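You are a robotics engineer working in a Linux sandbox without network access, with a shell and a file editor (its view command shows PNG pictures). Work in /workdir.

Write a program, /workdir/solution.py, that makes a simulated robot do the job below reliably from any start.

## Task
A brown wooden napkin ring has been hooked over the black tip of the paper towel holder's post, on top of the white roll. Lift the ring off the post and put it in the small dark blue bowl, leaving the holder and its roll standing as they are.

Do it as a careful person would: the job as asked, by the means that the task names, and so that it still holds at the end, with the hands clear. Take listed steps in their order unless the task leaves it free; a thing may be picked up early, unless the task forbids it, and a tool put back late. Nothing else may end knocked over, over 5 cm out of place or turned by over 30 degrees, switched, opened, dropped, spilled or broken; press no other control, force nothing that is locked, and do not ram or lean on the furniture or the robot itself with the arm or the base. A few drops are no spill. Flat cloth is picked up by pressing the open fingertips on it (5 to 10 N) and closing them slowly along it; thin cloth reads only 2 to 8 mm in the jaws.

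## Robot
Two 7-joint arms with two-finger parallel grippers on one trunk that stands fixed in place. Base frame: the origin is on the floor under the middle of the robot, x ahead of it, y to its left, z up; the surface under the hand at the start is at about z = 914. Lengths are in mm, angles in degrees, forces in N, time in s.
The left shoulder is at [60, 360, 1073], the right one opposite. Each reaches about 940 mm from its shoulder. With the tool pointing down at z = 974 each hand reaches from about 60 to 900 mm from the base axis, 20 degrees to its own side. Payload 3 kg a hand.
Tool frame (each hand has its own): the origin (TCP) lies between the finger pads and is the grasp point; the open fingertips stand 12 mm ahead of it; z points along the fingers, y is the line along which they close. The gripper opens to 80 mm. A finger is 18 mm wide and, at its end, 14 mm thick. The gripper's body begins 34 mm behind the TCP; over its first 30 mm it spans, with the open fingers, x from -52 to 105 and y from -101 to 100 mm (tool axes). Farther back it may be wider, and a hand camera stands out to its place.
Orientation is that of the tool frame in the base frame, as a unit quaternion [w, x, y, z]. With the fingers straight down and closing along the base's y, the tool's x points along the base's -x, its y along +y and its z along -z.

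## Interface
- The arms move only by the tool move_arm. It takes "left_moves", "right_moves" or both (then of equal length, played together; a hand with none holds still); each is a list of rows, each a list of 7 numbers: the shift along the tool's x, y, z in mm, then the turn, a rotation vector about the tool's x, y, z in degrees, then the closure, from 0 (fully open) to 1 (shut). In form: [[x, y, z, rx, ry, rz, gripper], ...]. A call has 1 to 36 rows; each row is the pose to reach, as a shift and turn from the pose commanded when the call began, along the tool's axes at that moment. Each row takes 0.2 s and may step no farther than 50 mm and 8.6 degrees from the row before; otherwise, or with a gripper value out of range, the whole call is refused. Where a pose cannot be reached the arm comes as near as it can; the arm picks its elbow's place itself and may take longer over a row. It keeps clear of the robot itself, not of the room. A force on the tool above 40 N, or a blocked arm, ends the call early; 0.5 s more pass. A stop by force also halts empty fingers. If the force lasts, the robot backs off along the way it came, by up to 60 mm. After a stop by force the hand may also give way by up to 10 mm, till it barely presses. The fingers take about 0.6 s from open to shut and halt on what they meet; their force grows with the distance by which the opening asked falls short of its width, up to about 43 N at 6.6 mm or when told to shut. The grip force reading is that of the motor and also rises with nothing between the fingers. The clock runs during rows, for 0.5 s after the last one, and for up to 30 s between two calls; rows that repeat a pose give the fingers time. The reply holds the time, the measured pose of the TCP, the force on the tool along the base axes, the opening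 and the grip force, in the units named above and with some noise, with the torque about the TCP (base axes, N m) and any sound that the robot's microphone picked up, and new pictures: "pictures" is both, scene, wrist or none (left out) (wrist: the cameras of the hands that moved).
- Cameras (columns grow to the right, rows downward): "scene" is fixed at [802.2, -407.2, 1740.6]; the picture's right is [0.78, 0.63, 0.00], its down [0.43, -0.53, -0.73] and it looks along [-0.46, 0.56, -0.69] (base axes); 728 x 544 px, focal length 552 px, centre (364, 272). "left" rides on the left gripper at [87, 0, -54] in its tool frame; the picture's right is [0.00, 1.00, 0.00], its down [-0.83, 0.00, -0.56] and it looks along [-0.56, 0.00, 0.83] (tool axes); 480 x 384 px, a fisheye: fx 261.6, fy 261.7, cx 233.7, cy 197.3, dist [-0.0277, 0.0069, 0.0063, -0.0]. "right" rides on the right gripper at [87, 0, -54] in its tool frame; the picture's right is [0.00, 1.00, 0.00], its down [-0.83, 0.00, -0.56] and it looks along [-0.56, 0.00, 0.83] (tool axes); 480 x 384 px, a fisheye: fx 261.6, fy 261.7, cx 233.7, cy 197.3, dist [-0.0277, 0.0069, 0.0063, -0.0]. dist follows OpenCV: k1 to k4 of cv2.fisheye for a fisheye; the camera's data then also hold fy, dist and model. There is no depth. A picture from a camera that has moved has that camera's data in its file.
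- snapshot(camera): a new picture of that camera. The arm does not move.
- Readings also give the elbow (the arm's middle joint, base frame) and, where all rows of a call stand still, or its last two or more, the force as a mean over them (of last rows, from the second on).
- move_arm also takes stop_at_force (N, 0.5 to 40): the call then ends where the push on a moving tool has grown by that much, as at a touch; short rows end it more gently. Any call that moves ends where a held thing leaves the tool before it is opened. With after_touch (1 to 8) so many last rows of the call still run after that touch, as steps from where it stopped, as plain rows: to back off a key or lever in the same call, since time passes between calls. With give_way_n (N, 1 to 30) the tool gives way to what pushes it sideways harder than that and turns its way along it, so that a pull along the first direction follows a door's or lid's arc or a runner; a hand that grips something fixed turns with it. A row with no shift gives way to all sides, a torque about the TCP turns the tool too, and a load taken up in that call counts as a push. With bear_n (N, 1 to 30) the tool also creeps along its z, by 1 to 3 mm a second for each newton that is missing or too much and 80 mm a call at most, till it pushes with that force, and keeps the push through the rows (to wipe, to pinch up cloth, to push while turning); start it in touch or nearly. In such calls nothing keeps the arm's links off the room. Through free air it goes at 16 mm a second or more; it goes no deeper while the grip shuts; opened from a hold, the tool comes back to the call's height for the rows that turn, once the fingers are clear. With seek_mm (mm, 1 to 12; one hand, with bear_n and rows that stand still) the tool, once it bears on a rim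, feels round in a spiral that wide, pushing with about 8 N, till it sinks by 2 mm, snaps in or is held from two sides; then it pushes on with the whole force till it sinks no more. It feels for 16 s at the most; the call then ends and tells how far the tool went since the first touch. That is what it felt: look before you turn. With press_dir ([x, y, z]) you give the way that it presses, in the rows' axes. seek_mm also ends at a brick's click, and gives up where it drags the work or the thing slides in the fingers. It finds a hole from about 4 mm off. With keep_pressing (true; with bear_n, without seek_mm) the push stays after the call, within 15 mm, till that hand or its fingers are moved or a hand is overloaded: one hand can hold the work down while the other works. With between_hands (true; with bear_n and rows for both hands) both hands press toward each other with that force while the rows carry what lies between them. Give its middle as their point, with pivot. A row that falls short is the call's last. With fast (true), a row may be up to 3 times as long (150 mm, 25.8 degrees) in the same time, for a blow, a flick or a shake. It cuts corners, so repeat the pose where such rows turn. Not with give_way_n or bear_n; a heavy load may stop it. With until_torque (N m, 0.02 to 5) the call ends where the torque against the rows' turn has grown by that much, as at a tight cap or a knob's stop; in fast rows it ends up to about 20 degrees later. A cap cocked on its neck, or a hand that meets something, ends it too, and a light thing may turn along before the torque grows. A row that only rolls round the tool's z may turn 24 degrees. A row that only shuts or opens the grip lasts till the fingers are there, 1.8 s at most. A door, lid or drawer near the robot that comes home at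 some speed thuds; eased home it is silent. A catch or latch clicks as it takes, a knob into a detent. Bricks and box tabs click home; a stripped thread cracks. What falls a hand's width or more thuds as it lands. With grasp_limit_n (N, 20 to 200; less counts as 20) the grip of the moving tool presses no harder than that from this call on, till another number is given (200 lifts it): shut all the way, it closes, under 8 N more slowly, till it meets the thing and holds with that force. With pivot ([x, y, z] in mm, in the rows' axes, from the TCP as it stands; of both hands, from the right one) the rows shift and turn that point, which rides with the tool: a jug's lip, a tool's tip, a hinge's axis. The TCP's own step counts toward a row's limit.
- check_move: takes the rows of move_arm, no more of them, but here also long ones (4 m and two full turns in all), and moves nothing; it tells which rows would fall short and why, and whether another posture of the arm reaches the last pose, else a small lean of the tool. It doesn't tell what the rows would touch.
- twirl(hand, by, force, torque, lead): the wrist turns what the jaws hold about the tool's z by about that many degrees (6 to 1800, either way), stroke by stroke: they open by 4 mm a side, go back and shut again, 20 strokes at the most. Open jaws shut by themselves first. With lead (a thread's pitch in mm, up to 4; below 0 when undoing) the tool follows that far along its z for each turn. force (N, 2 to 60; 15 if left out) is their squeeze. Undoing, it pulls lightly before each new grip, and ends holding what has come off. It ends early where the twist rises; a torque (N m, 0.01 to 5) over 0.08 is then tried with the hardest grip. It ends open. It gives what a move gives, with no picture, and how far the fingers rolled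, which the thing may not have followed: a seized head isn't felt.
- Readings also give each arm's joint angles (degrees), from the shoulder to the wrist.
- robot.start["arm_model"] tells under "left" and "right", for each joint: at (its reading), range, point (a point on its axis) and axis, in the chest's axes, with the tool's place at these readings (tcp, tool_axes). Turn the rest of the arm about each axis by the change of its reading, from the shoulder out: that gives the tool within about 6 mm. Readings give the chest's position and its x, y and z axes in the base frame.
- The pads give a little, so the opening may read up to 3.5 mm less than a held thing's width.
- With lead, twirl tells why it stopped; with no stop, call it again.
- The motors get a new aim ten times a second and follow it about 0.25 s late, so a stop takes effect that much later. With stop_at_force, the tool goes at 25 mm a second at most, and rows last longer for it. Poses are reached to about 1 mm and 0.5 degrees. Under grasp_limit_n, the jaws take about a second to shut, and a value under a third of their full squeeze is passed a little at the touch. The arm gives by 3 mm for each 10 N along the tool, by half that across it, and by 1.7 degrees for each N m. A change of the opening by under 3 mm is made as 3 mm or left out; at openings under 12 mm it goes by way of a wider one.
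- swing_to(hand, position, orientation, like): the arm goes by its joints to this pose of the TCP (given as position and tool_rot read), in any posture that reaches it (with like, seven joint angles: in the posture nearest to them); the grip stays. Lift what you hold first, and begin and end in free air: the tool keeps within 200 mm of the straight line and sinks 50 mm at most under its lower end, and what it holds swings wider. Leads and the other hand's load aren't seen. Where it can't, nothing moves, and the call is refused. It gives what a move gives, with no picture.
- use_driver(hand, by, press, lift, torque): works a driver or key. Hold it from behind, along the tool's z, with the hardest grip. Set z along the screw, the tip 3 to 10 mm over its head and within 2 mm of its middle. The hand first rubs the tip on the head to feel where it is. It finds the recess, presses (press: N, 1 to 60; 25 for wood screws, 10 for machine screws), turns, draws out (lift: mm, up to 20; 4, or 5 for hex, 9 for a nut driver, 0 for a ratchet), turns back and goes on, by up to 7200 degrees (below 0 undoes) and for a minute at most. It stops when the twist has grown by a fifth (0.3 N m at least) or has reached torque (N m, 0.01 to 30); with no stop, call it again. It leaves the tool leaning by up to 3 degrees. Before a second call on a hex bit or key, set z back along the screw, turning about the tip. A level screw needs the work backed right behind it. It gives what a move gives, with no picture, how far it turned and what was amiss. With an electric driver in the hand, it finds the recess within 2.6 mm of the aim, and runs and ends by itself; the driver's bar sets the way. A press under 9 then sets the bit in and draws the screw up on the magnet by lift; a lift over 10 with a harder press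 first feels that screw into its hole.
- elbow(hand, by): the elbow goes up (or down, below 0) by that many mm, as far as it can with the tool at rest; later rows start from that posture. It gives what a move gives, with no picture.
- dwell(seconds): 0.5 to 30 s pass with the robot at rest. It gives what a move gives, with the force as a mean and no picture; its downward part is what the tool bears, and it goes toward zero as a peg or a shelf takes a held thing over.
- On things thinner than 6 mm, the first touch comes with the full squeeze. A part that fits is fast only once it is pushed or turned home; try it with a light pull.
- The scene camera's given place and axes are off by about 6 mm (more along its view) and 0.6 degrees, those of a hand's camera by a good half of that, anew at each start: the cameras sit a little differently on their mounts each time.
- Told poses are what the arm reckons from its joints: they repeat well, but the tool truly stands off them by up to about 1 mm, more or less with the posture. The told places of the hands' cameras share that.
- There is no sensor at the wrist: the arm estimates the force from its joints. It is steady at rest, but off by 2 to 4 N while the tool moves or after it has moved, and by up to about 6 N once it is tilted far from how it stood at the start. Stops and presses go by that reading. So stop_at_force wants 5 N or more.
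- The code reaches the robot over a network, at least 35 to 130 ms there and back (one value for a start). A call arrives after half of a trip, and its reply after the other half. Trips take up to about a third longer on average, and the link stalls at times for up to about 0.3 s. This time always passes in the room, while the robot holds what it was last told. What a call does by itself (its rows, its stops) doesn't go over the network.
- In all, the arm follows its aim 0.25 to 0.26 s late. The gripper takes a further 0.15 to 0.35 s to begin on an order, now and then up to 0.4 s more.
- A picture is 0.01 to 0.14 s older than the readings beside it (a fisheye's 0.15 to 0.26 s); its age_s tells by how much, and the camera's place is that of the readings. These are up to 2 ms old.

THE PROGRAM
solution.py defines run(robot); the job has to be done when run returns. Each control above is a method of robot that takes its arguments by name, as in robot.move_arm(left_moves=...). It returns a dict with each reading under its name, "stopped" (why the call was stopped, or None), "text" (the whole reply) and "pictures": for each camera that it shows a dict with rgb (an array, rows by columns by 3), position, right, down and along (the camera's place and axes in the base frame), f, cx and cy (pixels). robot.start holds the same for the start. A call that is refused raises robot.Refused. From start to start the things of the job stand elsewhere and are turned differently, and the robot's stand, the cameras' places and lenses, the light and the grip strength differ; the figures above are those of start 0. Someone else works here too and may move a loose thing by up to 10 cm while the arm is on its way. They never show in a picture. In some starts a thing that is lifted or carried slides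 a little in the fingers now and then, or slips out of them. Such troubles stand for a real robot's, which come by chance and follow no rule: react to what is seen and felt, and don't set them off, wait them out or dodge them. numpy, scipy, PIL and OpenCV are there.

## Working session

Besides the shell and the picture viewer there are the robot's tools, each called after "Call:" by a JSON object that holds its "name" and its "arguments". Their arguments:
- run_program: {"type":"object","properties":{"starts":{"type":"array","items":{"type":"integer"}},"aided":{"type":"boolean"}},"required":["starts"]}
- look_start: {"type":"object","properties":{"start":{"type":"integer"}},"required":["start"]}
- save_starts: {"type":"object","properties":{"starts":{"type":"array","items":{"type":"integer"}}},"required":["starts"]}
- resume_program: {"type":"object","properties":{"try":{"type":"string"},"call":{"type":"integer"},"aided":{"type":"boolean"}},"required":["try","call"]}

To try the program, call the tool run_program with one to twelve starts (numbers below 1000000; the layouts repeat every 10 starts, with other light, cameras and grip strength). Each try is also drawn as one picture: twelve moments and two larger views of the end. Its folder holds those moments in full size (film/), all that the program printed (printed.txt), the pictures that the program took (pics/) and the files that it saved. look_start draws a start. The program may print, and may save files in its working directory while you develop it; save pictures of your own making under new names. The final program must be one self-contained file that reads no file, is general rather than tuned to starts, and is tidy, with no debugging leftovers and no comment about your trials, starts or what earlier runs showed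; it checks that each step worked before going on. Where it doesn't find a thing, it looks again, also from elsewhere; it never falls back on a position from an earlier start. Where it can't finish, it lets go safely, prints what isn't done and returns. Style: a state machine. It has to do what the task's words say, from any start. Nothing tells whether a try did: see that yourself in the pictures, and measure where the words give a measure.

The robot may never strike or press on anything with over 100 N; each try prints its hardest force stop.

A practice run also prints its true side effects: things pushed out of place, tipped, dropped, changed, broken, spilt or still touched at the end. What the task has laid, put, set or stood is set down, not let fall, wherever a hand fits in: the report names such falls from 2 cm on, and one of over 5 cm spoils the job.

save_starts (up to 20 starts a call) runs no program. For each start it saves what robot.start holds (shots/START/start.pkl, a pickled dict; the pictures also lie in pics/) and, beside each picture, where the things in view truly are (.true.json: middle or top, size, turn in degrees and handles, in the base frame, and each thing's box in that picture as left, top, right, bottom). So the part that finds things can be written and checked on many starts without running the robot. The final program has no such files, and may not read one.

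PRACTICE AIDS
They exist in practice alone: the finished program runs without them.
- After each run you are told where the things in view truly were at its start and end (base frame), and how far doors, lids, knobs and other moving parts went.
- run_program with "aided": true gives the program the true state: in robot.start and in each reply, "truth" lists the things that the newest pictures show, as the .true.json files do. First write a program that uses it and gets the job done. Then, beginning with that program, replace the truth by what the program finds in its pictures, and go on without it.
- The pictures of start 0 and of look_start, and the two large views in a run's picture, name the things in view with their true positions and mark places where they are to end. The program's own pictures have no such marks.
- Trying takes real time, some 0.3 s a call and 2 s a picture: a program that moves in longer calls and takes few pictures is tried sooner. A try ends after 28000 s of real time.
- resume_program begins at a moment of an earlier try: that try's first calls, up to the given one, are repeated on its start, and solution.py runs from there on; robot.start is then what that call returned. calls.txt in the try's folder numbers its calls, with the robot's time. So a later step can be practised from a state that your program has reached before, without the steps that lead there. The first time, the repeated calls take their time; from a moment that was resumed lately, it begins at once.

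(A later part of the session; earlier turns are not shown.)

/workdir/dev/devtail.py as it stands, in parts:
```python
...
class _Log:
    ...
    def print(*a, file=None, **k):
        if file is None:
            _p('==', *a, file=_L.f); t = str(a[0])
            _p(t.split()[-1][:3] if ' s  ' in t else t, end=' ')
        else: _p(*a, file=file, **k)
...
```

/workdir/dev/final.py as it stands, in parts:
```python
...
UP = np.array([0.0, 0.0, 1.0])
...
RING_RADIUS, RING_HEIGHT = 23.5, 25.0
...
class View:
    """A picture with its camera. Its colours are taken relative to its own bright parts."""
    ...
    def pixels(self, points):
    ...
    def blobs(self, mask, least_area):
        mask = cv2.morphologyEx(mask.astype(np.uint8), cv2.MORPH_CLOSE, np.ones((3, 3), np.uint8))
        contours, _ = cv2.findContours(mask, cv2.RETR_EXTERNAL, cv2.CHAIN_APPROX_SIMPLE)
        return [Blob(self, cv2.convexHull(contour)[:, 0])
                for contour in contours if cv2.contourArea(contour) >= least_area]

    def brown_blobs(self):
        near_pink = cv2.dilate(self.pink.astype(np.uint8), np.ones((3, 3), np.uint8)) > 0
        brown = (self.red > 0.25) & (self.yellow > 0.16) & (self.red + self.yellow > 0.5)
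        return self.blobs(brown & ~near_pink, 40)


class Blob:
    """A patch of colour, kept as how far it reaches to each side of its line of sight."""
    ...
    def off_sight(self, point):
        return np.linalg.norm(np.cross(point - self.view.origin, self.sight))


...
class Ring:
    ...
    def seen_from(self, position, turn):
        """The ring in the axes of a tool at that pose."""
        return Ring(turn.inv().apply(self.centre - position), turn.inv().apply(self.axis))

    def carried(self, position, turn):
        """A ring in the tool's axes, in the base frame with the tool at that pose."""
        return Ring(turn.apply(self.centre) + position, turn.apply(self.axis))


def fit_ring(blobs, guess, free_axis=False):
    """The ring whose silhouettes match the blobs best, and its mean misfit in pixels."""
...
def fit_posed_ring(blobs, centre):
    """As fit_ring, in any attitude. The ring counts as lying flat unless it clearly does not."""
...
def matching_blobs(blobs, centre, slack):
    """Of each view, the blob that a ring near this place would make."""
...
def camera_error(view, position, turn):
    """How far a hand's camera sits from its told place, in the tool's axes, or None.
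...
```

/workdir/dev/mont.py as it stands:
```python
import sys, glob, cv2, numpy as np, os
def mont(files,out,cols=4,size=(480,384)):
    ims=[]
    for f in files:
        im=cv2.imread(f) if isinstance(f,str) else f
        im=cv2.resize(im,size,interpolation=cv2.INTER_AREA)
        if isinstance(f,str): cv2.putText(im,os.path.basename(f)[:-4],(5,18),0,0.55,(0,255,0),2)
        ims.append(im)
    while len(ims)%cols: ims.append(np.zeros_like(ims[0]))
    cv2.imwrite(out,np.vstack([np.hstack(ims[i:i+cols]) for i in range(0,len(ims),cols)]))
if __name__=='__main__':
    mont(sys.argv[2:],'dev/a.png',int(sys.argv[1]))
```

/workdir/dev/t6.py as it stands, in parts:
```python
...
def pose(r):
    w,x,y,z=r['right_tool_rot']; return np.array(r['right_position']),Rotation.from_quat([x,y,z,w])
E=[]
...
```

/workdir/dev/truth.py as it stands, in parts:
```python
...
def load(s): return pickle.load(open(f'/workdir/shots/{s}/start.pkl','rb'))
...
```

View /workdir/dev/a.png

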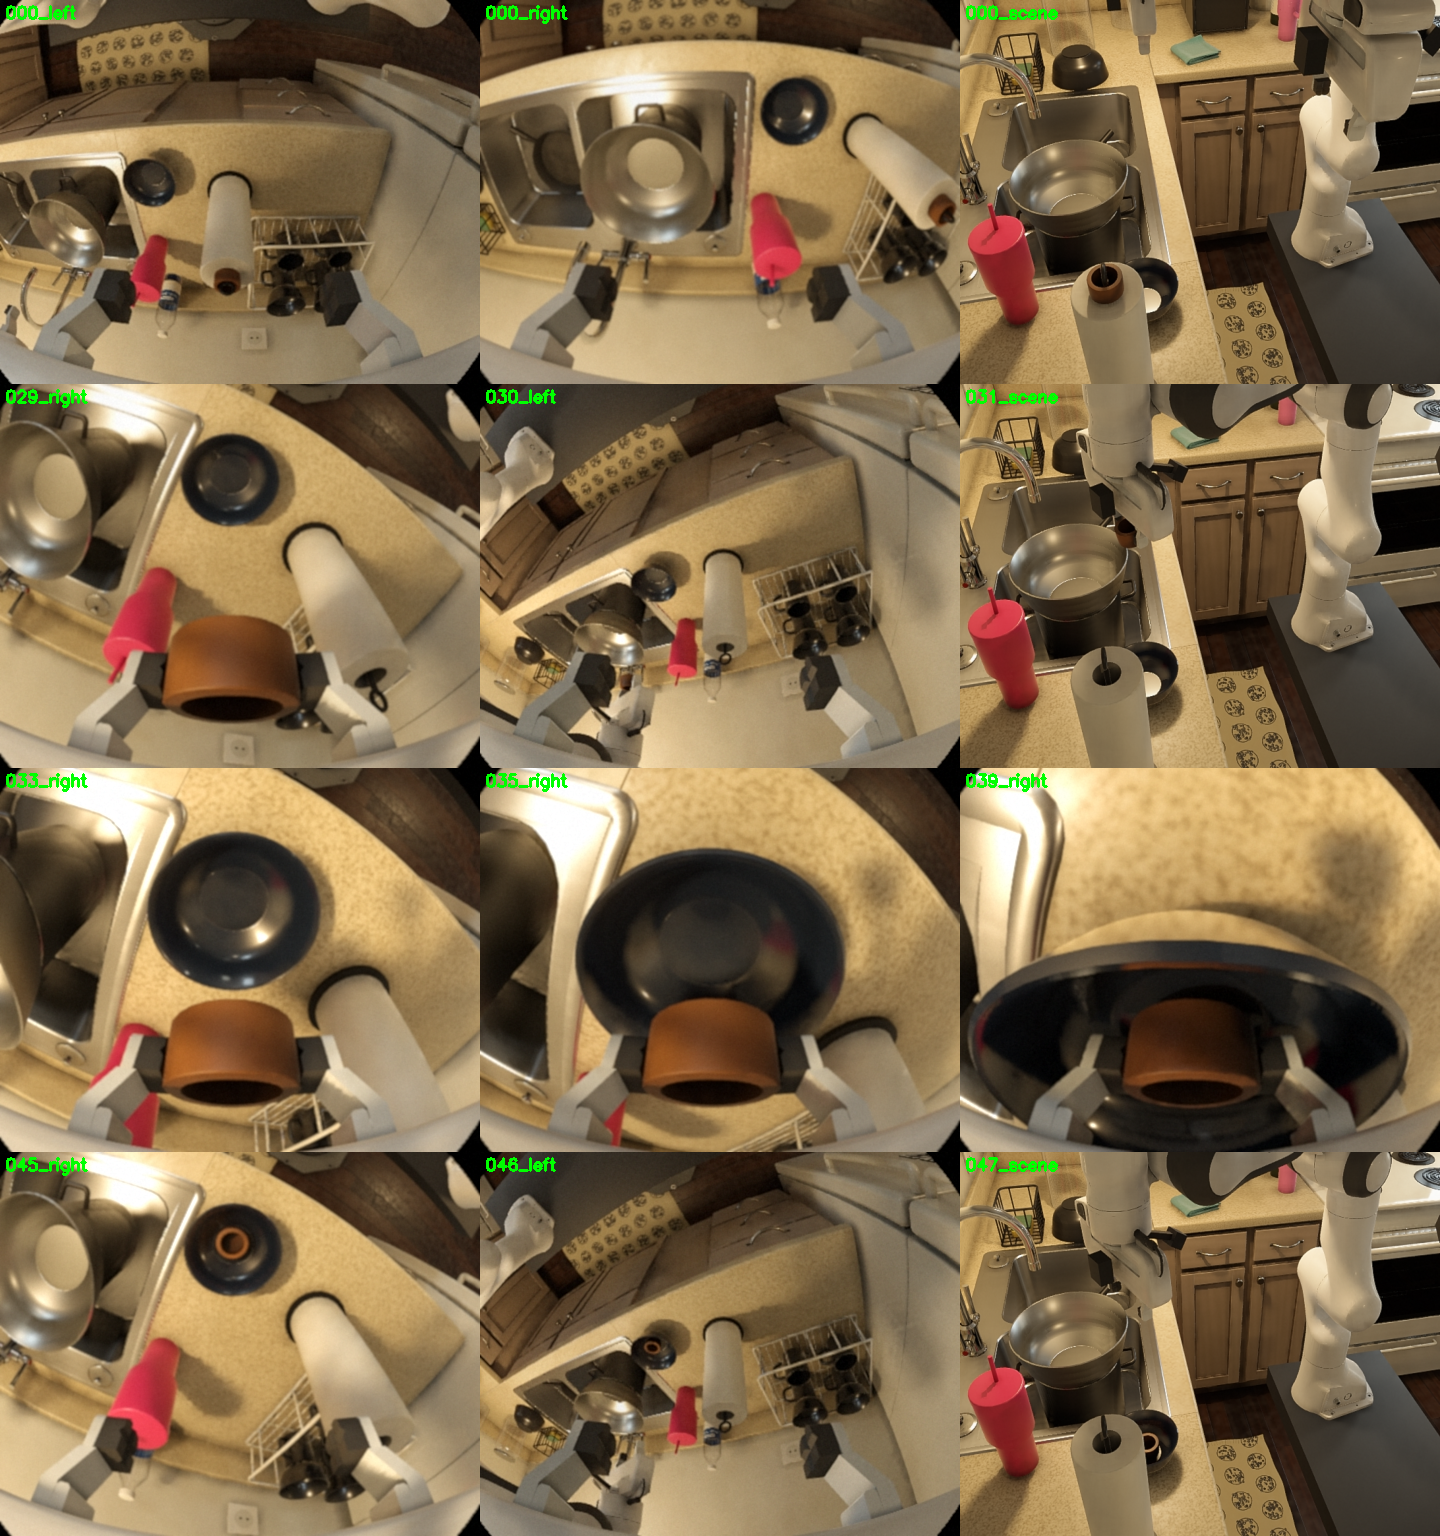

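```bash
cd /workdir; cat > dev/t8.py <<'E'
import sys, time; sys.path.insert(0,'dev')
exec(open('dev/final.py').read())
import pickle
from mont import mont
np.set_printoptions(precision=2,suppress=True,linewidth=200)
L=pickle.load(open(sys.argv[1]+'/log.pkl','rb'))
rc=np.array(eval(sys.argv[2]),float)
ims=[]
for i in map(int,sys.argv[3:]):
    for cam,pic in L[i][2]['pictures'].items():
        v=View(pic); px=v.pixels(rc).astype(int); r=int(70*v.focal[0]/np.linalg.norm(rc-v.origin))
        bgr=np.ascontiguousarray(pic['rgb'][...,::-1])
        brown=(v.red > 0.25) & (v.yellow > 0.16) & (v.red + v.yellow > 0.5)
        m=np.dstack([v.pink*255,brown*255,0*brown]).astype(np.uint8)
        ry=np.dstack([np.clip(128+v.yellow*200,0,255)]*3).astype(np.uint8)
        rr=np.dstack([np.clip(128+v.red*200,0,255)]*3).astype(np.uint8)
        for im in (bgr,m,rr,ry):
            im=cv2.copyMakeBorder(im,200,200,200,200,0)
            ims.append(cv2.resize(im[px[1]+200-r:px[1]+200+r,px[0]+200-r:px[0]+200+r],(200,200),interpolation=cv2.INTER_NEAREST))
        b=matching_blobs(v.brown_blobs(),rc,30)
        print(i,cam,len(b),[round(x.half_width*np.linalg.norm(rc-v.origin)/RING_RADIUS,2) for x in v.brown_blobs() if x.off_sight(rc)<50], fit_posed_ring(b,rc) if b else None)
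mont(ims,'dev/a.png',8,(200,200))
E
python3 dev/t8.py runs/005_start29 "(610,90,1209)" 0 3 4 5 7 8 9
```

```text
0 scene 1 [np.float64(0.8), np.float64(0.27)] (Ring(centre=array([ 611.6 ,   10.17, 1115.62]), axis=array([ 0.07,  0.65, -0.75])), np.float64(1.5622081902597116))
0 right 1 [np.float64(0.95)] (Ring(centre=array([ 613.82,  106.18, 1200.64]), axis=array([0., 0., 1.])), np.float64(0.22587720565796982))
0 left 1 [np.float64(0.99)] (Ring(centre=array([ 615.68,   86.11, 1205.13]), axis=array([0., 0., 1.])), np.float64(0.30687159261853947))
3 left 1 [np.float64(1.03)] (Ring(centre=array([ 608.37,   86.59, 1212.61]), axis=array([0., 0., 1.])), np.float64(0.4609460838076239))
4 right 1 [np.float64(1.0)] (Ring(centre=array([ 592.69,   77.26, 1220.98]), axis=array([0., 0., 1.])), np.float64(0.6507588577205341))
5 scene 1 [np.float64(0.8), np.float64(0.3)] (Ring(centre=array([ 612.04,    7.22, 1112.46]), axis=array([ 0.07,  0.65, -0.75])), np.float64(1.5739895237985944))
7 left 1 [np.float64(0.27), np.float64(1.07)] (Ring(centre=array([ 608.87,   87.64, 1212.23]), axis=array([0., 0., 1.])), np.float64(0.5083013563550327))
8 right 1 [np.float64(0.99)] (Ring(centre=array([ 594.96,   78.73, 1219.58]), axis=array([0., 0., 1.])), np.float64(0.673446589163577))
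9 scene 1 [np.float64(0.85), np.float64(0.3), np.float64(0.28)] (Ring(centre=array([ 610.01,   38.01, 1149.27]), axis=array([ 0.14,  0.63, -0.77])), np.float64(1.4555209448884416))
```

View /workdir/dev/a.png

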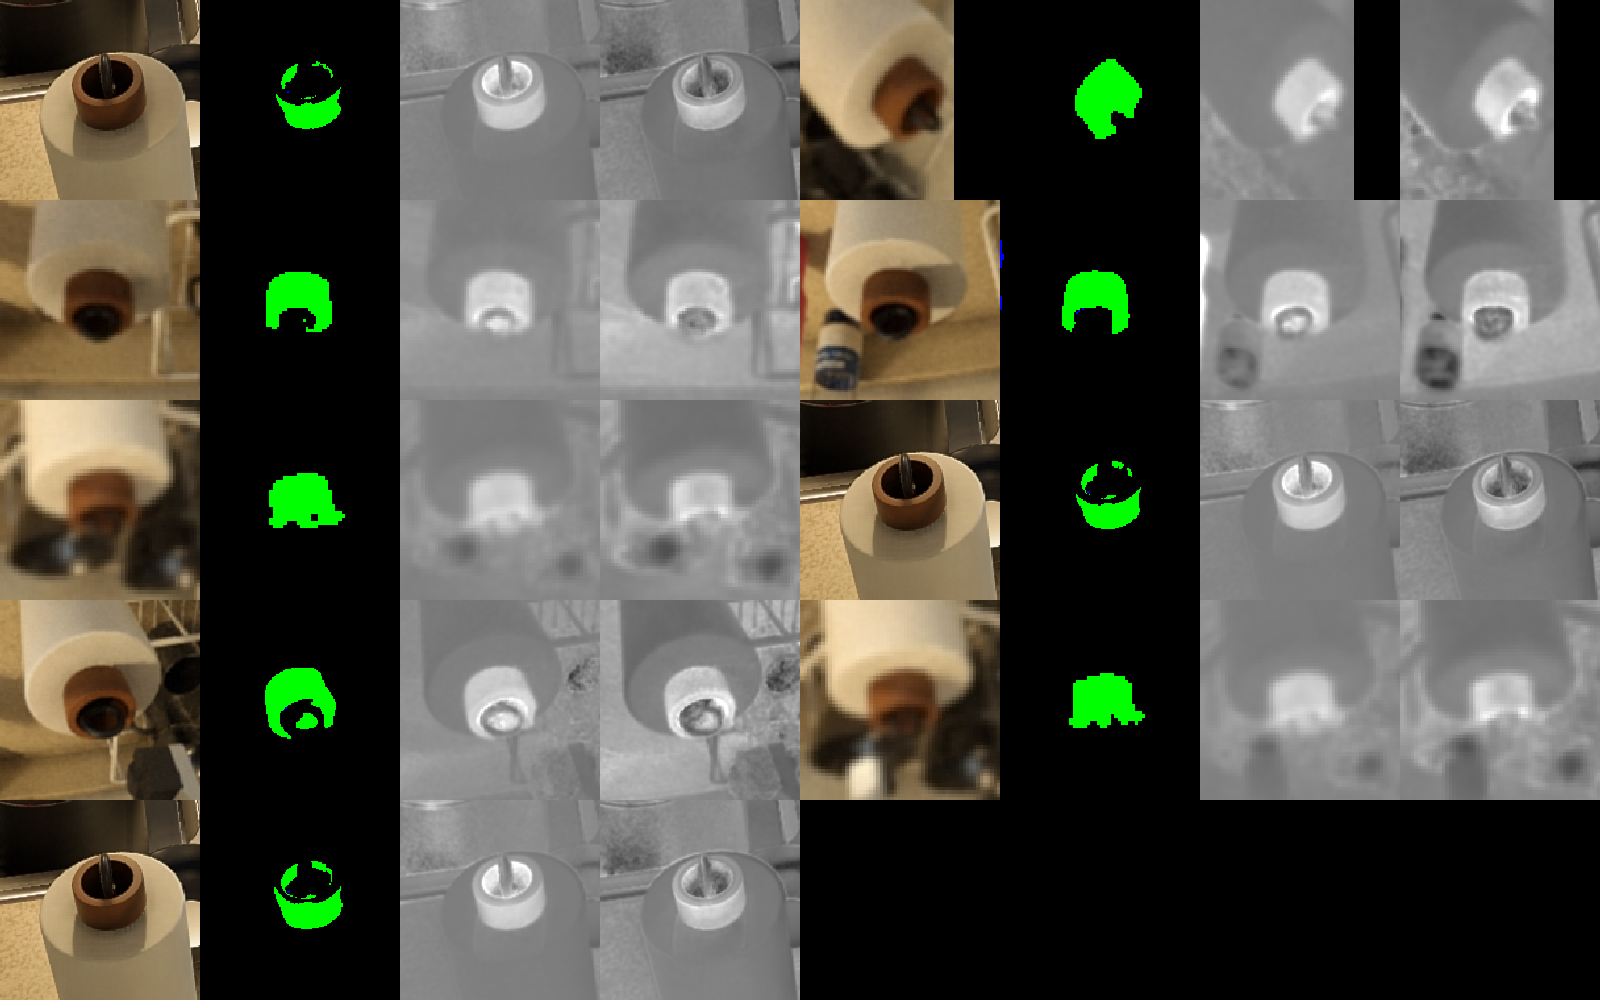

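```bash
cd /workdir; ls runs/005_start29; cat > dev/data.py <<'E'
import glob, pickle, re, numpy as np
RING={0:(560,140),1:(610,90),2:(610,140),3:(610,90),4:(560,140),5:(560,90),6:(610,40),7:(560,90),8:(610,40),9:(610,90)}
BOWL={0:(447,-58),1:(669,-105),2:(483,-58),3:(548,-107),4:(527,-37),5:(654,-94),6:(521,-122),7:(513,-84),8:(515,-118),9:(557,-109)}
def runs(pats=('runs/004_*','runs/005_*')):
    for d in sorted(sum((glob.glob(p) for p in pats),[])):
        s=int(re.search(r'start(\d+)',d).group(1)); L=pickle.load(open(d+'/log.pkl','rb'))
        st=dict(L[0][2]); phase='post'; items=[]
        for name,kw,r in L:
            st={**st,**r}
            if name=='move_arm' and 'right_moves' in kw:
                if kw['right_moves'][-1][6]==1.0: phase='held'
                elif phase=='held': phase='bowl'
            for cam,pic in (r.get('pictures') or {}).items(): items.append((phase,cam,pic,st))
        yield d,s,items
E
cat > dev/t9.py <<'E'
import sys, time; sys.path.insert(0,'dev')
exec(open('dev/final.py').read())
from data import *
import matplotlib; matplotlib.use('Agg'); import matplotlib.pyplot as plt
E
python3 -c "import matplotlib" ; cat > dev/t9.py <<'E'
import sys, time; sys.path.insert(0,'dev')
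exec(open('dev/final.py').read())
from data import *
from mont import mont
np.set_printoptions(precision=2,suppress=True,linewidth=200)
H={}
for d,s,items in runs():
    for phase,cam,pic,st in items:
        v=View(pic)
        if phase=='post': ring=Ring(np.array([*RING[s%10],1209.]),UP)
        elif phase=='bowl': ring=Ring(np.array([*BOWL[s%10],933.]),UP)
        elif cam=='right': ring=Ring(np.array([0,0,6.]),np.array([.2,0,.98])).carried(np.array(st['right_position']),Rotation.from_quat(np.roll(st['right_tool_rot'],-1)))
        else: continue
        b=matching_blobs(v.brown_blobs(),ring.centre,25)
        if not b: continue
        ring=fit_ring(b,ring)[0]
        m=np.zeros(v.red.shape,np.uint8); cv2.fillConvexPoly(m,cv2.convexHull(v.pixels(ring.shape).round().astype(np.int32)),1)
        k=int(2+0.08*np.sqrt(m.sum()))
        ins=cv2.erode(m,np.ones((5,5)))>0; out=(cv2.dilate(m,np.ones((6*k,6*k)))>0)&(cv2.dilate(m,np.ones((2*k+1,2*k+1)))==0)
        for ch,mm in ((1,ins),(2,out)):
            h=np.histogram2d(v.yellow[mm],v.red[mm],bins=100,range=[[-1,1],[-0.5,1.5]])[0]/mm.sum()
            H.setdefault((phase,cam=='scene'),np.zeros((100,100,3)))[...,ch]+=h
ims=[]
for k,h in sorted(H.items()):
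    im=np.clip(255*(np.log10(h/h.sum(axis=(0,1),keepdims=True).clip(1e-9)+1e-9)+4.7)/3,0,255).astype(np.uint8)[::-1]
    im=cv2.resize(im,(500,500),interpolation=cv2.INTER_NEAREST)
    P=lambda r,y:(int((r+0.5)*250),int((1-y)*250))
    for t in np.arange(-1,1.6,0.25): cv2.line(im,P(t,-1),P(t,1),(70,70,70)); cv2.line(im,P(-1,t),P(2,t),(70,70,70))
    cv2.polylines(im,[np.array([P(.25,1),P(.25,.25),P(.34,.16),P(1.5,.16)])],False,(255,255,255))
    cv2.putText(im,str(k),(5,20),0,.6,(255,255,255)); ims.append(im)
mont(ims,'dev/a.png',3,(500,500))
E
python3 dev/t9.py
```

```text
calls.txt
film
film.png
log.pkl
pics
printed.txt
solution.py
trace.txtTraceback (most recent call last):
  File "<string>", line 1, in <module>
    import matplotlib
ModuleNotFoundError: No module named 'matplotlib'
```

View /workdir/dev/a.png

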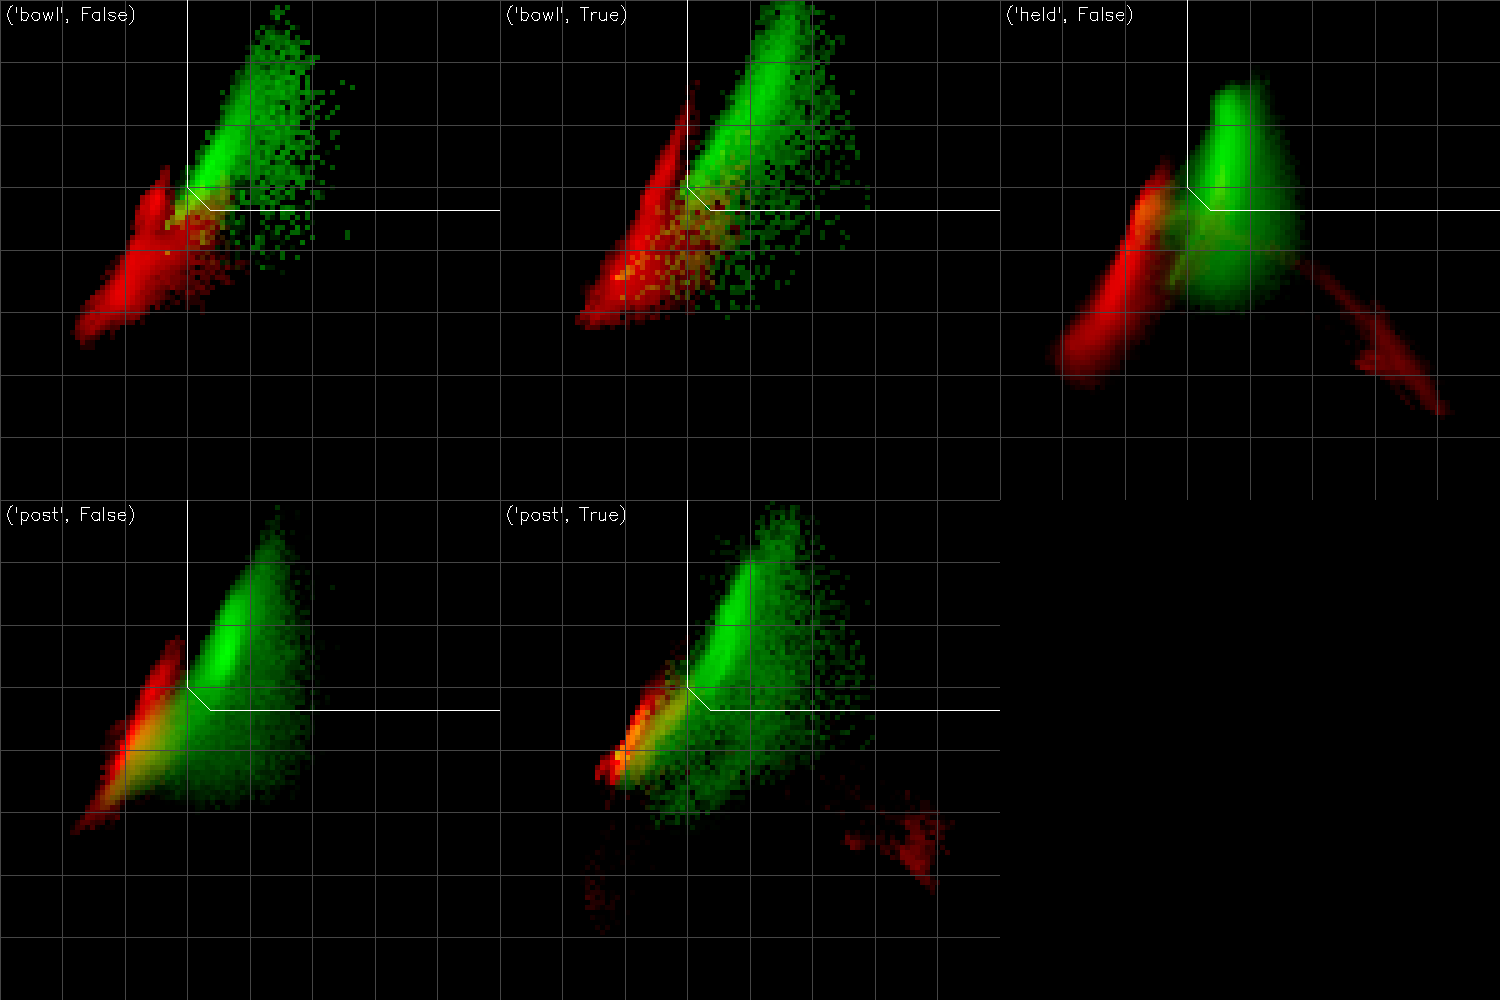

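```bash
cd /workdir; cat > dev/t10.py <<'E'
import sys, time; sys.path.insert(0,'dev')
exec(open('dev/final.py').read())
from data import *
np.set_printoptions(precision=1,suppress=True,linewidth=200)
def pose(st): return np.array(st['right_position']),Rotation.from_quat(np.roll(st['right_tool_rot'],-1))
D=[]
for d,s,items in runs():
    e=[camera_error(View(pic),*pose(st)) for ph,cam,pic,st in items if cam=='right' and st['right_width']>79][:3]
    e=np.median([x for x in e if x is not None],axis=0)
    D.append((s,[(ph,cam,View(pic,pose(st)[1].apply(e) if cam=='right' else 0.0),st) for ph,cam,pic,st in items]))
def variant(t,ymin,dark):
    def f(self):
        near_pink = cv2.dilate(self.pink.astype(np.uint8), np.ones((3, 3), np.uint8)) > 0
        brown=(self.red-0.35*self.yellow>t)&(self.yellow>ymin)&(self.light>dark)
        return self.blobs(brown&~near_pink,40)
    return f
def fit2(blobs,guess,e0,w,aim=2.0):
    def misfit(v):
        shape=Ring(guess.centre+v[:3],guess.axis).shape
        return np.concatenate([b.misfit(shape)-e0-v[3]+Blob.WAYS@a for b,a in zip(blobs,v[4:].reshape(-1,2))]+[[w*v[3]],aim*v[4:]])
    r=least_squares(misfit,np.full(4+2*len(blobs),0.1),loss='soft_l1',max_nfev=40)
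    return guess.centre+r.x[:3],np.abs(r.fun[:32*len(blobs)]).mean(),r.x[3]+e0
def ms(a): a=np.array(a); return f'{a.mean(0)}±{a.std(0)} max {np.abs(a).max(0)} n{len(a)}'
V={'old':View.brown_blobs,'.15/0':variant(.15,0,-9),'.15/.08':variant(.15,.08,-9),'.18/.08':variant(.18,.08,-9),'.13/.08':variant(.13,.08,-9),'.15/0/-2.2':variant(.15,0,-2.2)}
for name,f in V.items():
    View.brown_blobs=f
    B=[[v.brown_blobs() for _,_,v,_ in it] for s,it in D]
    for e0,w in ((1.0,100),(0.0,100),(0.5,1.0)):
        out={k:[] for k in('start','post','bowl','held')}
        for (s,it),bl in zip(D,B):
            rc=np.array([*RING[s%10],1209.]); bc=np.array([*BOWL[s%10],933.])-[2,1,0]
            def go(key,idx,c,ax=UP):
                b=matching_blobs(sum((bl[i] for i in idx),[]),c,25)
                if b: p,m,e=fit2(b,Ring(c,ax),e0,w); out[key].append([*(p-c),m,e,len(b)]); return p
            go('start',[0,1,2],rc)
            go('post',[i for i,x in enumerate(it) if x[0]=='post' and x[1]=='right'][-3:-1],rc)
            go('bowl',[i for i,x in enumerate(it) if x[0]=='bowl'],bc)
            hs=[i for i,x in enumerate(it) if x[0]=='held' and x[1]=='right']
            gp,gt=pose([x for x in it if x[0]=='post' and x[1]=='right'][-1][3]); held=Ring(rc,UP).seen_from(gp,gt)
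            for i in hs:
                p,t=pose(it[i][3]); r=held.carried(p,t); q=go('held',[i],r.centre,r.axis)
                if q is not None: out['held'][-1][:3]=t.inv().apply(q-r.centre)
        print(name,e0,w)
        for k,a in out.items(): print('    ',k,ms(a))
E
python3 dev/t10.py
```

```text
old 1.0 100
     start [-1.6 -0.7  2.3  0.8  1.   2.9]±[4.7 3.  3.4 0.5 0.  0.2] max [10.4  5.8  7.2  2.6  1.   3. ] n15
     post [-0.8 -0.5  2.4  0.9  1.   2. ]±[0.5 0.5 0.8 0.1 0.  0. ] max [1.4 1.3 3.3 1.  1.  2. ] n15
     bowl [-3.4 -1.6 17.7  1.   1.   2.8]±[2.9 2.3 6.9 0.2 0.  0.4] max [ 9.5  6.9 28.8  1.3  1.   3. ] n15
     held [-1.  -0.6  1.   1.7  1.   1. ]±[2.  0.9 1.8 1.1 0.  0. ] max [9.9 2.6 8.3 6.  1.  1. ] n60
old 0.0 100
     start [ 0.5 -0.1 -0.4  1.2  0.   2.9]±[4.7 3.3 3.9 0.7 0.  0.2] max [12.5  7.1  7.6  3.5  0.   3. ] n15
     post [0.7 0.7 0.3 0.9 0.  2. ]±[0.5 0.5 0.9 0.1 0.  0. ] max [1.7 2.1 1.6 1.1 0.  2. ] n15
     bowl [-1.5 -0.6  6.8  1.   0.   2.8]±[2.5 2.3 3.4 0.2 0.  0.4] max [ 6.5  5.5 12.7  1.3  0.   3. ] n15
     held [-2.2 -0.6  1.9  1.8 -0.   1. ]±[2.1 0.9 1.9 1.1 0.  0. ] max [11.3  2.6  9.4  6.2  0.   1. ] n60
old 0.5 1.0
     start [-1.4 -0.8  2.5  0.7  1.1  2.9]±[5.1 3.4 3.8 0.4 0.5 0.2] max [12.2  6.8  7.6  2.2  2.2  3. ] n15
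     post [-2.1 -1.8  4.5  0.8  2.   2. ]±[1.1 1.  1.9 0.1 0.8 0. ] max [4.6 4.1 8.4 0.9 3.6 2. ] n15
     bowl [-1.7 -1.5  8.5  0.8  0.3  2.8]±[3.2 3.1 8.9 0.2 0.6 0.4] max [ 9.  10.3 24.7  1.2  1.4  3. ] n15
     held [ 0.9 -0.5 -0.1  1.3  2.8  1. ]±[4.1 0.9 3.8 0.4 4.3 0. ] max [15.4  2.6 12.3  2.4 25.1  1. ] n60
.15/0 1.0 100
     start [-2.1 -0.8  3.   0.8  1.   2.9]±[4.3 2.9 3.2 0.4 0.  0.3] max [10.1  4.5  7.7  2.1  1.   3. ] n15
     post [-1.3 -0.9  3.3  0.9  1.   2. ]±[0.5 0.5 0.9 0.3 0.  0. ] max [2.6 2.  5.  1.8 1.  2. ] n15
     bowl [-8.8 -3.1 41.3  1.4  1.   2.3]±[ 4.   3.6 13.3  0.5  0.   0.5] max [16.6  7.6 60.2  2.3  1.   3. ] n10
     held [ 2.4 -0.3 -2.2  2.3  1.   1. ]±[3.  1.1 2.2 2.3 0.  0. ] max [13.1  5.5 10.6 10.9  1.   1. ] n53
.15/0 0.0 100
     start [ 0.4  0.2 -0.1  1.1  0.   2.9]±[4.6 3.4 3.7 0.4 0.  0.3] max [12.2  7.2  7.7  1.9  0.   3. ] n15
     post [0.1 0.4 1.3 1.  0.  2. ]±[0.5 0.5 1.  0.3 0.  0. ] max [1.2 1.4 3.3 1.8 0.  2. ] n15
     bowl [-4.8 -2.  22.8  1.1 -0.   2.3]±[3.  1.6 8.  0.4 0.  0.5] max [ 9.4  5.4 36.4  2.1  0.   3. ] n10
     held [ 1.4 -0.3 -1.4  2.3 -0.   1. ]±[3.  1.1 2.2 2.3 0.  0. ] max [12.3  5.6 10.  11.   0.   1. ] n53
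.15/0 0.5 1.0
     start [-0.9 -0.5  2.2  0.7  0.8  2.9]±[5.3 3.6 4.  0.4 0.6 0.3] max [11.9  7.   7.7  2.   1.8  3. ] n15
     post [-2.  -1.5  4.4  0.9  1.5  2. ]±[1.3 1.2 1.9 0.3 1.  0. ] max [5.2 4.8 9.6 1.8 3.7 2. ] n15
     bowl [-1.7 -0.3  7.6  0.9 -1.2  2.3]±[2.4 2.1 7.9 0.4 0.7 0.5] max [ 4.5  4.1 19.8  1.7  2.9  3. ] n10
     held [ 1.7 -0.3 -1.3  1.9  0.9  1. ]±[9.1 1.1 7.2 2.1 5.1 0. ] max [56.   4.8 43.4 10.3 29.   1. ] n53
.15/.08 1.0 100
     start [-2.  -0.7  2.8  0.8  1.   2.9]±[4.5 2.9 3.3 0.3 0.  0.3] max [9.9 5.1 7.5 1.5 1.  3. ] n15
     post [-1.2 -0.8  3.1  0.8  1.   2. ]±[0.5 0.5 0.7 0.2 0.  0. ] max [2.3 1.5 4.3 1.2 1.  2. ] n15
     bowl [-11.    1.3  35.7   1.3   1.    2.6]±[17.2 15.3 20.4  0.4  0.   0.6] max [72.  55.7 98.2  2.1  1.   3. ] n14
     held [ 1.2 -0.3 -1.1  2.   1.   1. ]±[2.  0.7 1.7 1.5 0.  0. ] max [8.7 1.7 4.9 7.4 1.  1. ] n54
.15/.08 0.0 100
     start [ 0.5  0.2 -0.2  1.1  0.   2.9]±[4.6 3.4 3.7 0.3 0.  0.3] max [12.1  7.3  7.9  1.9  0.   3. ] n15
     post [0.2 0.4 1.1 0.9 0.  2. ]±[0.5 0.4 0.8 0.2 0.  0. ] max [1.1 1.5 2.1 1.3 0.  2. ] n15
     bowl [-6.  -0.3 19.2  0.9 -0.   2.6]±[9.1 6.1 9.5 0.3 0.  0.6] max [37.9 21.  46.6  1.6  0.   3. ] n14
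     held [ 0.1 -0.3 -0.3  2.  -0.   1. ]±[2.1 0.7 1.7 1.5 0.  0. ] max [7.8 1.8 4.1 7.4 0.  1. ] n54
.15/.08 0.5 1.0
     start [-0.9 -0.5  2.1  0.7  0.9  2.9]±[5.3 3.5 4.  0.2 0.5 0.3] max [11.9  7.   7.7  1.3  1.9  3. ] n15
     post [-2.2 -1.7  4.6  0.7  1.7  2. ]±[1.  1.  1.6 0.2 0.7 0. ] max [4.4 3.8 7.7 1.2 3.2 2. ] n15
     bowl [-5.1  0.6 11.3  0.7 -0.7  2.6]±[12.1  8.9 15.9  0.2  0.6  0.6] max [47.9 31.2 61.8  1.1  1.9  3. ] n14
     held [ 1.  -0.3 -0.6  1.6  1.2  1. ]±[8.  0.8 6.4 1.2 4.6 0. ] max [53.3  1.7 41.4  7.4 28.   1. ] n54
.18/.08 1.0 100
     start [-0.8 -0.1  0.9  0.8  1.   2.9]±[4.6 3.  3.7 0.3 0.  0.2] max [11.7  6.7  7.5  1.7  1.   3. ] n15
     post [-0.5 -0.2  2.1  0.9  1.   2. ]±[0.5 0.5 0.9 0.2 0.  0. ] max [1.7 1.  3.5 1.2 1.  2. ] n15
     bowl [-5.9 -3.  28.1  1.2  1.   2.7]±[ 3.4  2.7 11.7  0.4  0.   0.4] max [13.6  7.9 48.5  2.1  1.   3. ] n15
     held [ 0.9 -0.3 -0.7  2.   1.   1. ]±[2.2 0.7 1.6 1.6 0.  0. ] max [10.   2.1  4.5  7.3  1.   1. ] n57
.18/.08 0.0 100
     start [ 0.8  0.3 -1.5  1.3  0.   2.9]±[4.6 3.5 4.2 0.5 0.  0.2] max [12.1  7.7  8.6  2.7  0.   3. ] n15
     post [ 0.9  1.1 -0.   1.   0.   2. ]±[0.5 0.5 1.  0.1 0.  0. ] max [2.  2.3 1.6 1.3 0.  2. ] n15
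     bowl [-3.1 -1.8 13.7  0.9 -0.   2.7]±[2.6 2.1 4.9 0.4 0.  0.4] max [ 9.2  6.  24.   2.4  0.   3. ] n15
     held [-0.3 -0.3  0.1  2.  -0.   1. ]±[2.3 0.7 1.6 1.6 0.  0. ] max [9.  2.1 3.8 7.3 0.  1. ] n57
.18/.08 0.5 1.0
     start [-1.4 -0.7  2.1  0.7  1.3  2.9]±[5.2 3.4 3.9 0.2 0.5 0.2] max [11.8  6.9  7.8  1.3  2.4  3. ] n15
     post [-2.1 -1.6  4.4  0.8  2.2  2. ]±[1.1 1.  1.7 0.2 0.8 0. ] max [4.4 3.7 6.9 1.2 3.6 2. ] n15
     bowl [-1.9 -1.6  7.4  0.8 -0.4  2.7]±[2.9 2.3 6.5 0.4 0.6 0.4] max [ 6.9  6.9 15.9  2.2  1.4  3. ] n15
     held [ 2.  -0.3 -1.3  1.6  2.   1. ]±[3.  0.7 2.9 1.3 2.5 0. ] max [12.1  2.1  9.1  7.3 14.4  1. ] n57
.13/.08 1.0 100
     start [-3.5 -1.6  4.9  0.9  1.   2.9]±[4.4 2.6 3.2 0.3 0.  0.3] max [12.7  4.6 13.1  1.6  1.   3. ] n15
     post [-1.7 -1.4  4.   0.8  1.   2. ]±[0.5 0.9 1.2 0.4 0.  0. ] max [2.7 4.1 7.5 2.2 1.  2. ] n15
     bowl [-11.9   1.7  38.8   1.4   1.    2.6]±[18.7 17.2 22.5  0.4  0.   0.6] max [ 78.6  62.7 108.1   2.    1.    3. ] n14
     held [ 1.5 -0.3 -1.4  2.   1.   1. ]±[2.2 0.7 1.9 1.6 0.  0. ] max [10.5  1.7  5.8  8.7  1.   1. ] n54
.13/.08 0.0 100
     start [-0.1  0.   0.9  1.   0.   2.9]±[4.6 3.3 3.6 0.3 0.  0.3] max [11.9  7.   7.3  1.7  0.   3. ] n15
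     post [-0.3 -0.1  1.9  0.9  0.   2. ]±[0.4 0.8 1.2 0.4 0.  0. ] max [1.2 2.6 5.5 2.3 0.  2. ] n15
     bowl [-6.9  0.2 21.9  0.9 -0.   2.6]±[11.1  8.4 12.2  0.3  0.   0.6] max [46.1 29.6 58.9  1.6  0.   3. ] n14
     held [ 0.4 -0.3 -0.6  2.1 -0.   1. ]±[2.2 0.7 1.9 1.6 0.  0. ] max [9.6 1.7 5.  8.7 0.  1. ] n54
.13/.08 0.5 1.0
     start [-0.9 -0.6  2.4  0.7  0.5  2.9]±[5.4 3.5 4.1 0.3 0.5 0.3] max [11.8  7.   7.8  1.5  1.5  3. ] n15
     post [-2.5 -2.1  5.2  0.8  1.6  2. ]±[1.2 1.6 2.3 0.4 0.8 0. ] max [ 5.2  6.4 10.6  2.1  3.4  2. ] n15
     bowl [-5.5  2.2 10.5  0.7 -0.9  2.6]±[13.8 10.  19.7  0.2  0.7  0.6] max [54.2 37.8 71.1  1.2  2.8  3. ] n14
     held [ 1.1 -0.3 -0.7  1.7  1.   1. ]±[8.1 0.8 6.6 1.4 4.6 0. ] max [54.4  1.7 42.6  8.7 28.6  1. ] n54
.15/0/-2.2 1.0 100
     start [-2.1 -0.8  2.9  0.7  1.   2.9]±[4.3 2.9 3.2 0.2 0.  0.3] max [10.1  4.5  7.7  1.3  1.   3. ] n15
     post [-1.2 -0.8  3.   0.7  1.   2. ]±[0.5 0.4 0.7 0.1 0.  0. ] max [2.1 1.4 4.1 1.1 1.  2. ] n15
     bowl [-8.1 -3.1 38.7  1.5  1.   2.4]±[ 4.4  2.6 13.7  0.5  0.   0.5] max [16.4  7.6 60.   2.2  1.   3. ] n10
     held [ 2.2 -0.4 -2.1  2.4  1.   1. ]±[3.1 1.1 2.3 2.3 0.  0. ] max [13.1  5.5 10.6 11.   1.   1. ] n53
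.15/0/-2.2 0.0 100
     start [ 0.6  0.2 -0.3  1.   0.   2.9]±[4.7 3.4 3.8 0.4 0.  0.3] max [12.2  7.2  7.7  1.9  0.   3. ] n15
     post [0.2 0.5 0.9 0.8 0.  2. ]±[0.4 0.4 0.7 0.2 0.  0. ] max [1.2 1.4 2.  1.3 0.  2. ] n15
     bowl [-4.5 -2.1 22.   1.2 -0.   2.4]±[3.1 1.6 7.9 0.4 0.  0.5] max [ 9.1  5.4 36.1  2.1  0.   3. ] n10
     held [ 1.1 -0.4 -1.3  2.4 -0.   1. ]±[3.1 1.1 2.3 2.3 0.  0. ] max [12.3  5.6 10.  11.1  0.   1. ] n53
.15/0/-2.2 0.5 1.0
     start [-1.  -0.5  2.2  0.6  0.9  2.9]±[5.3 3.6 3.9 0.1 0.5 0.3] max [11.9  7.   7.7  1.1  1.9  3. ] n15
     post [-2.3 -1.7  4.7  0.7  1.8  2. ]±[1.1 1.1 1.8 0.1 0.8 0. ] max [5.1 4.6 9.2 0.9 3.6 2. ] n15
     bowl [-1.7 -0.6  7.6  1.  -1.2  2.4]±[2.4 2.5 8.5 0.4 0.7 0.5] max [ 4.5  5.  23.7  1.7  2.8  3. ] n10
     held [ 1.7 -0.4 -1.4  2.   1.1  1. ]±[9.1 1.1 7.3 2.1 5.1 0. ] max [56.   4.8 43.4 10.4 29.   1. ] n53
```

```bash
cd /workdir; python3 - <<'E'
p=open('dev/t10.py').read()
p=p.replace("V={'old'", '''def comps(self,loose,core):
    loose=cv2.morphologyEx(loose.astype(np.uint8), cv2.MORPH_CLOSE, np.ones((3, 3), np.uint8))
    n,lab,stats,_=cv2.connectedComponentsWithStats(loose)
    out=[]
    for i in range(1,n):
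        if stats[i,4]<40: continue
        m=lab==i
        pts=np.argwhere(core(m))[:,::-1]
        if len(pts)>=25: out.append(Blob(self,cv2.convexHull(pts.astype(np.int32))[:,0]))
    return out
def hyst(self):
    near_pink = cv2.dilate(self.pink.astype(np.uint8), np.ones((3, 3), np.uint8)) > 0
    strict=(self.red > 0.25) & (self.yellow > 0.16) & (self.red + self.yellow > 0.5)&~near_pink
    return comps(self,strict|((self.red-0.35*self.yellow>.15)&(self.yellow>0)&~near_pink),lambda m:m&strict)
def solid(t,ymin,half,floor):
    def f(self):
        near_pink = cv2.dilate(self.pink.astype(np.uint8), np.ones((3, 3), np.uint8)) > 0
        rust=self.red-0.35*self.yellow
        brown=(rust>t)&(self.yellow>ymin)&~near_pink
        s=(np.exp(self.light)*rust*brown).astype(np.float32)
        sol=s>half*cv2.dilate(s,np.ones((7,7),np.uint8))
        return comps(self,brown,lambda m:m&sol&(s>floor*np.percentile(s[m],80)))
    return f
V={'hyst':hyst,'s1':solid(.15,0.05,.5,.25),'s2':solid(.15,0.05,.35,.25),'s3':solid(.15,0.05,0,.4),'s4':solid(.15,0.1,0,.3),'s5':solid(.13,0.0,0.5,.35)}
V0={'old\'''')
p=p.replace("((1.0,100),(0.0,100),(0.5,1.0))","((0.3,100),)")
open('dev/t10.py','w').write(p)
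E
python3 dev/t10.py
```

```text
hyst 0.3 100
     start [ 0.2 -0.   0.4  1.1  0.3  2.9]±[4.6 3.2 3.7 0.5 0.  0.3] max [12.3  6.9  7.4  2.1  0.3  3. ] n15
     post [0.2 0.3 1.  0.9 0.3 2. ]±[0.5 0.5 0.9 0.1 0.  0. ] max [1.3 1.7 2.3 1.1 0.3 2. ] n15
     bowl [-1.9 -3.   9.7  1.   0.3  2.5]±[3.9 5.3 8.4 0.3 0.  0.6] max [ 8.5 14.7 29.   1.8  0.3  3. ] n15
     held [-1.3 -0.6  1.3  2.1  0.3  1. ]±[3.2 0.9 2.  1.9 0.  0. ] max [16.3  2.6  6.3 10.   0.3  1. ] n56
s1 0.3 100
     start [0.2 0.2 0.1 0.8 0.3 2.9]±[4.6 3.2 3.6 0.3 0.  0.3] max [12.   7.2  7.8  1.6  0.3  3. ] n15
     post [0.2 0.5 0.7 0.6 0.3 2. ]±[0.3 0.4 0.5 0.1 0.  0. ] max [0.9 1.2 1.8 0.7 0.3 2. ] n15
     bowl [-4.2 -1.5 12.2  0.8  0.3  2.5]±[8.3 5.6 9.1 0.4 0.  0.7] max [33.  14.8 39.   1.7  0.3  3. ] n14
     held [ 0.5 -0.3 -0.5  2.   0.3  1. ]±[2.8 0.9 2.  2.1 0.  0. ] max [11.9  4.5  9.2  9.8  0.3  1. ] n53
s2 0.3 100
     start [0.1 0.1 0.4 0.8 0.3 2.9]±[4.6 3.2 3.6 0.3 0.  0.3] max [12.   7.1  7.6  1.6  0.3  3. ] n15
     post [-0.   0.3  1.1  0.7  0.3  2. ]±[0.4 0.4 0.6 0.1 0.  0. ] max [0.8 1.1 2.1 0.8 0.3 2. ] n15
     bowl [-6.7 -1.1 21.5  1.   0.3  2.5]±[12.   9.6 14.6  0.4  0.   0.7] max [48.9 30.5 63.   2.1  0.3  3. ] n14
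     held [ 0.8 -0.3 -0.8  2.1  0.3  1. ]±[2.7 0.9 2.  2.  0.  0. ] max [12.   4.4  9.5  9.7  0.3  1. ] n53
s3 0.3 100
     start [0.2 0.2 0.2 0.8 0.3 2.9]±[4.6 3.3 3.6 0.3 0.  0.3] max [12.   7.2  7.7  1.6  0.3  3. ] n15
     post [0.1 0.4 0.8 0.6 0.3 2. ]±[0.4 0.4 0.6 0.1 0.  0. ] max [0.9 1.1 1.9 0.8 0.3 2. ] n15
     bowl [-3.9 -2.9 17.9  0.8  0.3  2.6]±[2.7 1.9 7.3 0.2 0.  0.7] max [ 9.6  6.8 37.6  1.2  0.3  3. ] n14
     held [ 0.3 -0.4 -0.3  2.   0.3  1. ]±[2.8 0.9 2.  2.1 0.  0. ] max [11.8  4.7  8.8  9.7  0.3  1. ] n53
s4 0.3 100
     start [-0.2 -0.   0.4  0.8  0.3  2.9]±[4.7 3.1 3.6 0.4 0.  0.2] max [12.   7.1  7.6  1.9  0.3  3. ] n15
     post [-0.   0.3  1.2  0.7  0.3  2. ]±[0.4 0.4 0.6 0.1 0.  0. ] max [0.8 1.1 2.1 0.8 0.3 2. ] n15
     bowl [-2.3 -4.2 21.5  0.9  0.3  2.7]±[ 6.7  6.7 10.8  0.3  0.   0.6] max [20.8 28.  54.   1.5  0.3  3. ] n15
     held [ 0.1 -0.3 -0.1  1.8  0.3  1. ]±[2.9 0.9 1.9 1.7 0.  0. ] max [16.8  4.8  9.  10.1  0.3  1. ] n57
s5 0.3 100
     start [-0.1  0.1  0.9  0.6  0.3  2.9]±[4.5 3.2 3.4 0.2 0.  0.3] max [11.7  6.9  7.2  1.2  0.3  3. ] n15
     post [-0.2  0.2  1.1  0.5  0.3  2. ]±[0.3 0.4 0.5 0.1 0.  0. ] max [0.5 0.9 2.2 0.6 0.3 2. ] n15
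     bowl [ -7.6 -13.3  25.4   1.1   0.3   2. ]±[16.  28.9 25.6  0.6  0.   0.6] max [49.2 78.9 89.2  2.3  0.3  3. ] n11
     held [ 0.7 -0.2 -0.7  1.8  0.3  1. ]±[2.6 0.6 1.8 2.1 0.  0. ] max [11.3  1.7  6.6  8.7  0.3  1. ] n50
```

```bash
cd /workdir; python3 - <<'E'
p=open('dev/t10.py').read()
p=p[:p.index("for name,f in V.items()")]
p+='''
from mont import mont
ims=[];ims2=[]
for s,it in D:
    hs=[x for x in it if x[0]=='held' and x[1]=='right']
    bs=[x for x in it if x[0]=='bowl']
    gp,gt=pose([x for x in it if x[0]=='post' and x[1]=='right'][-1][3]); held=Ring(np.array([*RING[s%10],1209.]),UP).seen_from(gp,gt)
    for x in hs+bs:
        v=x[2]; c=held.carried(*pose(x[3])).centre if x[0]=='held' else np.array([*BOWL[s%10],933.])
        px=v.pixels(c).astype(int); r=int(45*v.focal[0]/np.linalg.norm(c-v.origin))
        lin=np.dstack([v.light-v.yellow,v.light,v.light+v.red]); im=np.clip(255*np.exp(lin*0.6),0,255).astype(np.uint8)
        im=cv2.copyMakeBorder(im,200,200,200,200,0)[px[1]+200-r:px[1]+200+r,px[0]+200-r:px[0]+200+r]
        im=cv2.resize(im,(160,160),interpolation=cv2.INTER_LINEAR)
        bad=False
        for f,col in ((V0['old'],(0,255,0)),(V['s1'],(255,255,0))):
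            for b in f(v):
                if b.off_sight(c)<40:
                    cv2.polylines(im,[((b.hull-px+r+0.5)*80/r).astype(np.int32)],True,col)
            m=matching_blobs(f(v),c,25)
            if x[0]=='held' and (not m or fit_ring(m,held.carried(*pose(x[3])))[1]>2.5): bad=True
        if x[0]=='bowl': ims.append(im)
        elif bad: ims2.append(im)
mont(ims+ims2,'dev/a.png',9,(160,160))
'''
p=p.replace("def pose(st)","""_i=Blob.__init__
def _n(self,view,hull): _i(self,view,hull); self.hull=hull
Blob.__init__=_n
def pose(st)""")
open('dev/t11.py','w').write(p)
E
python3 dev/t11.py
```

```text
(no output)
```

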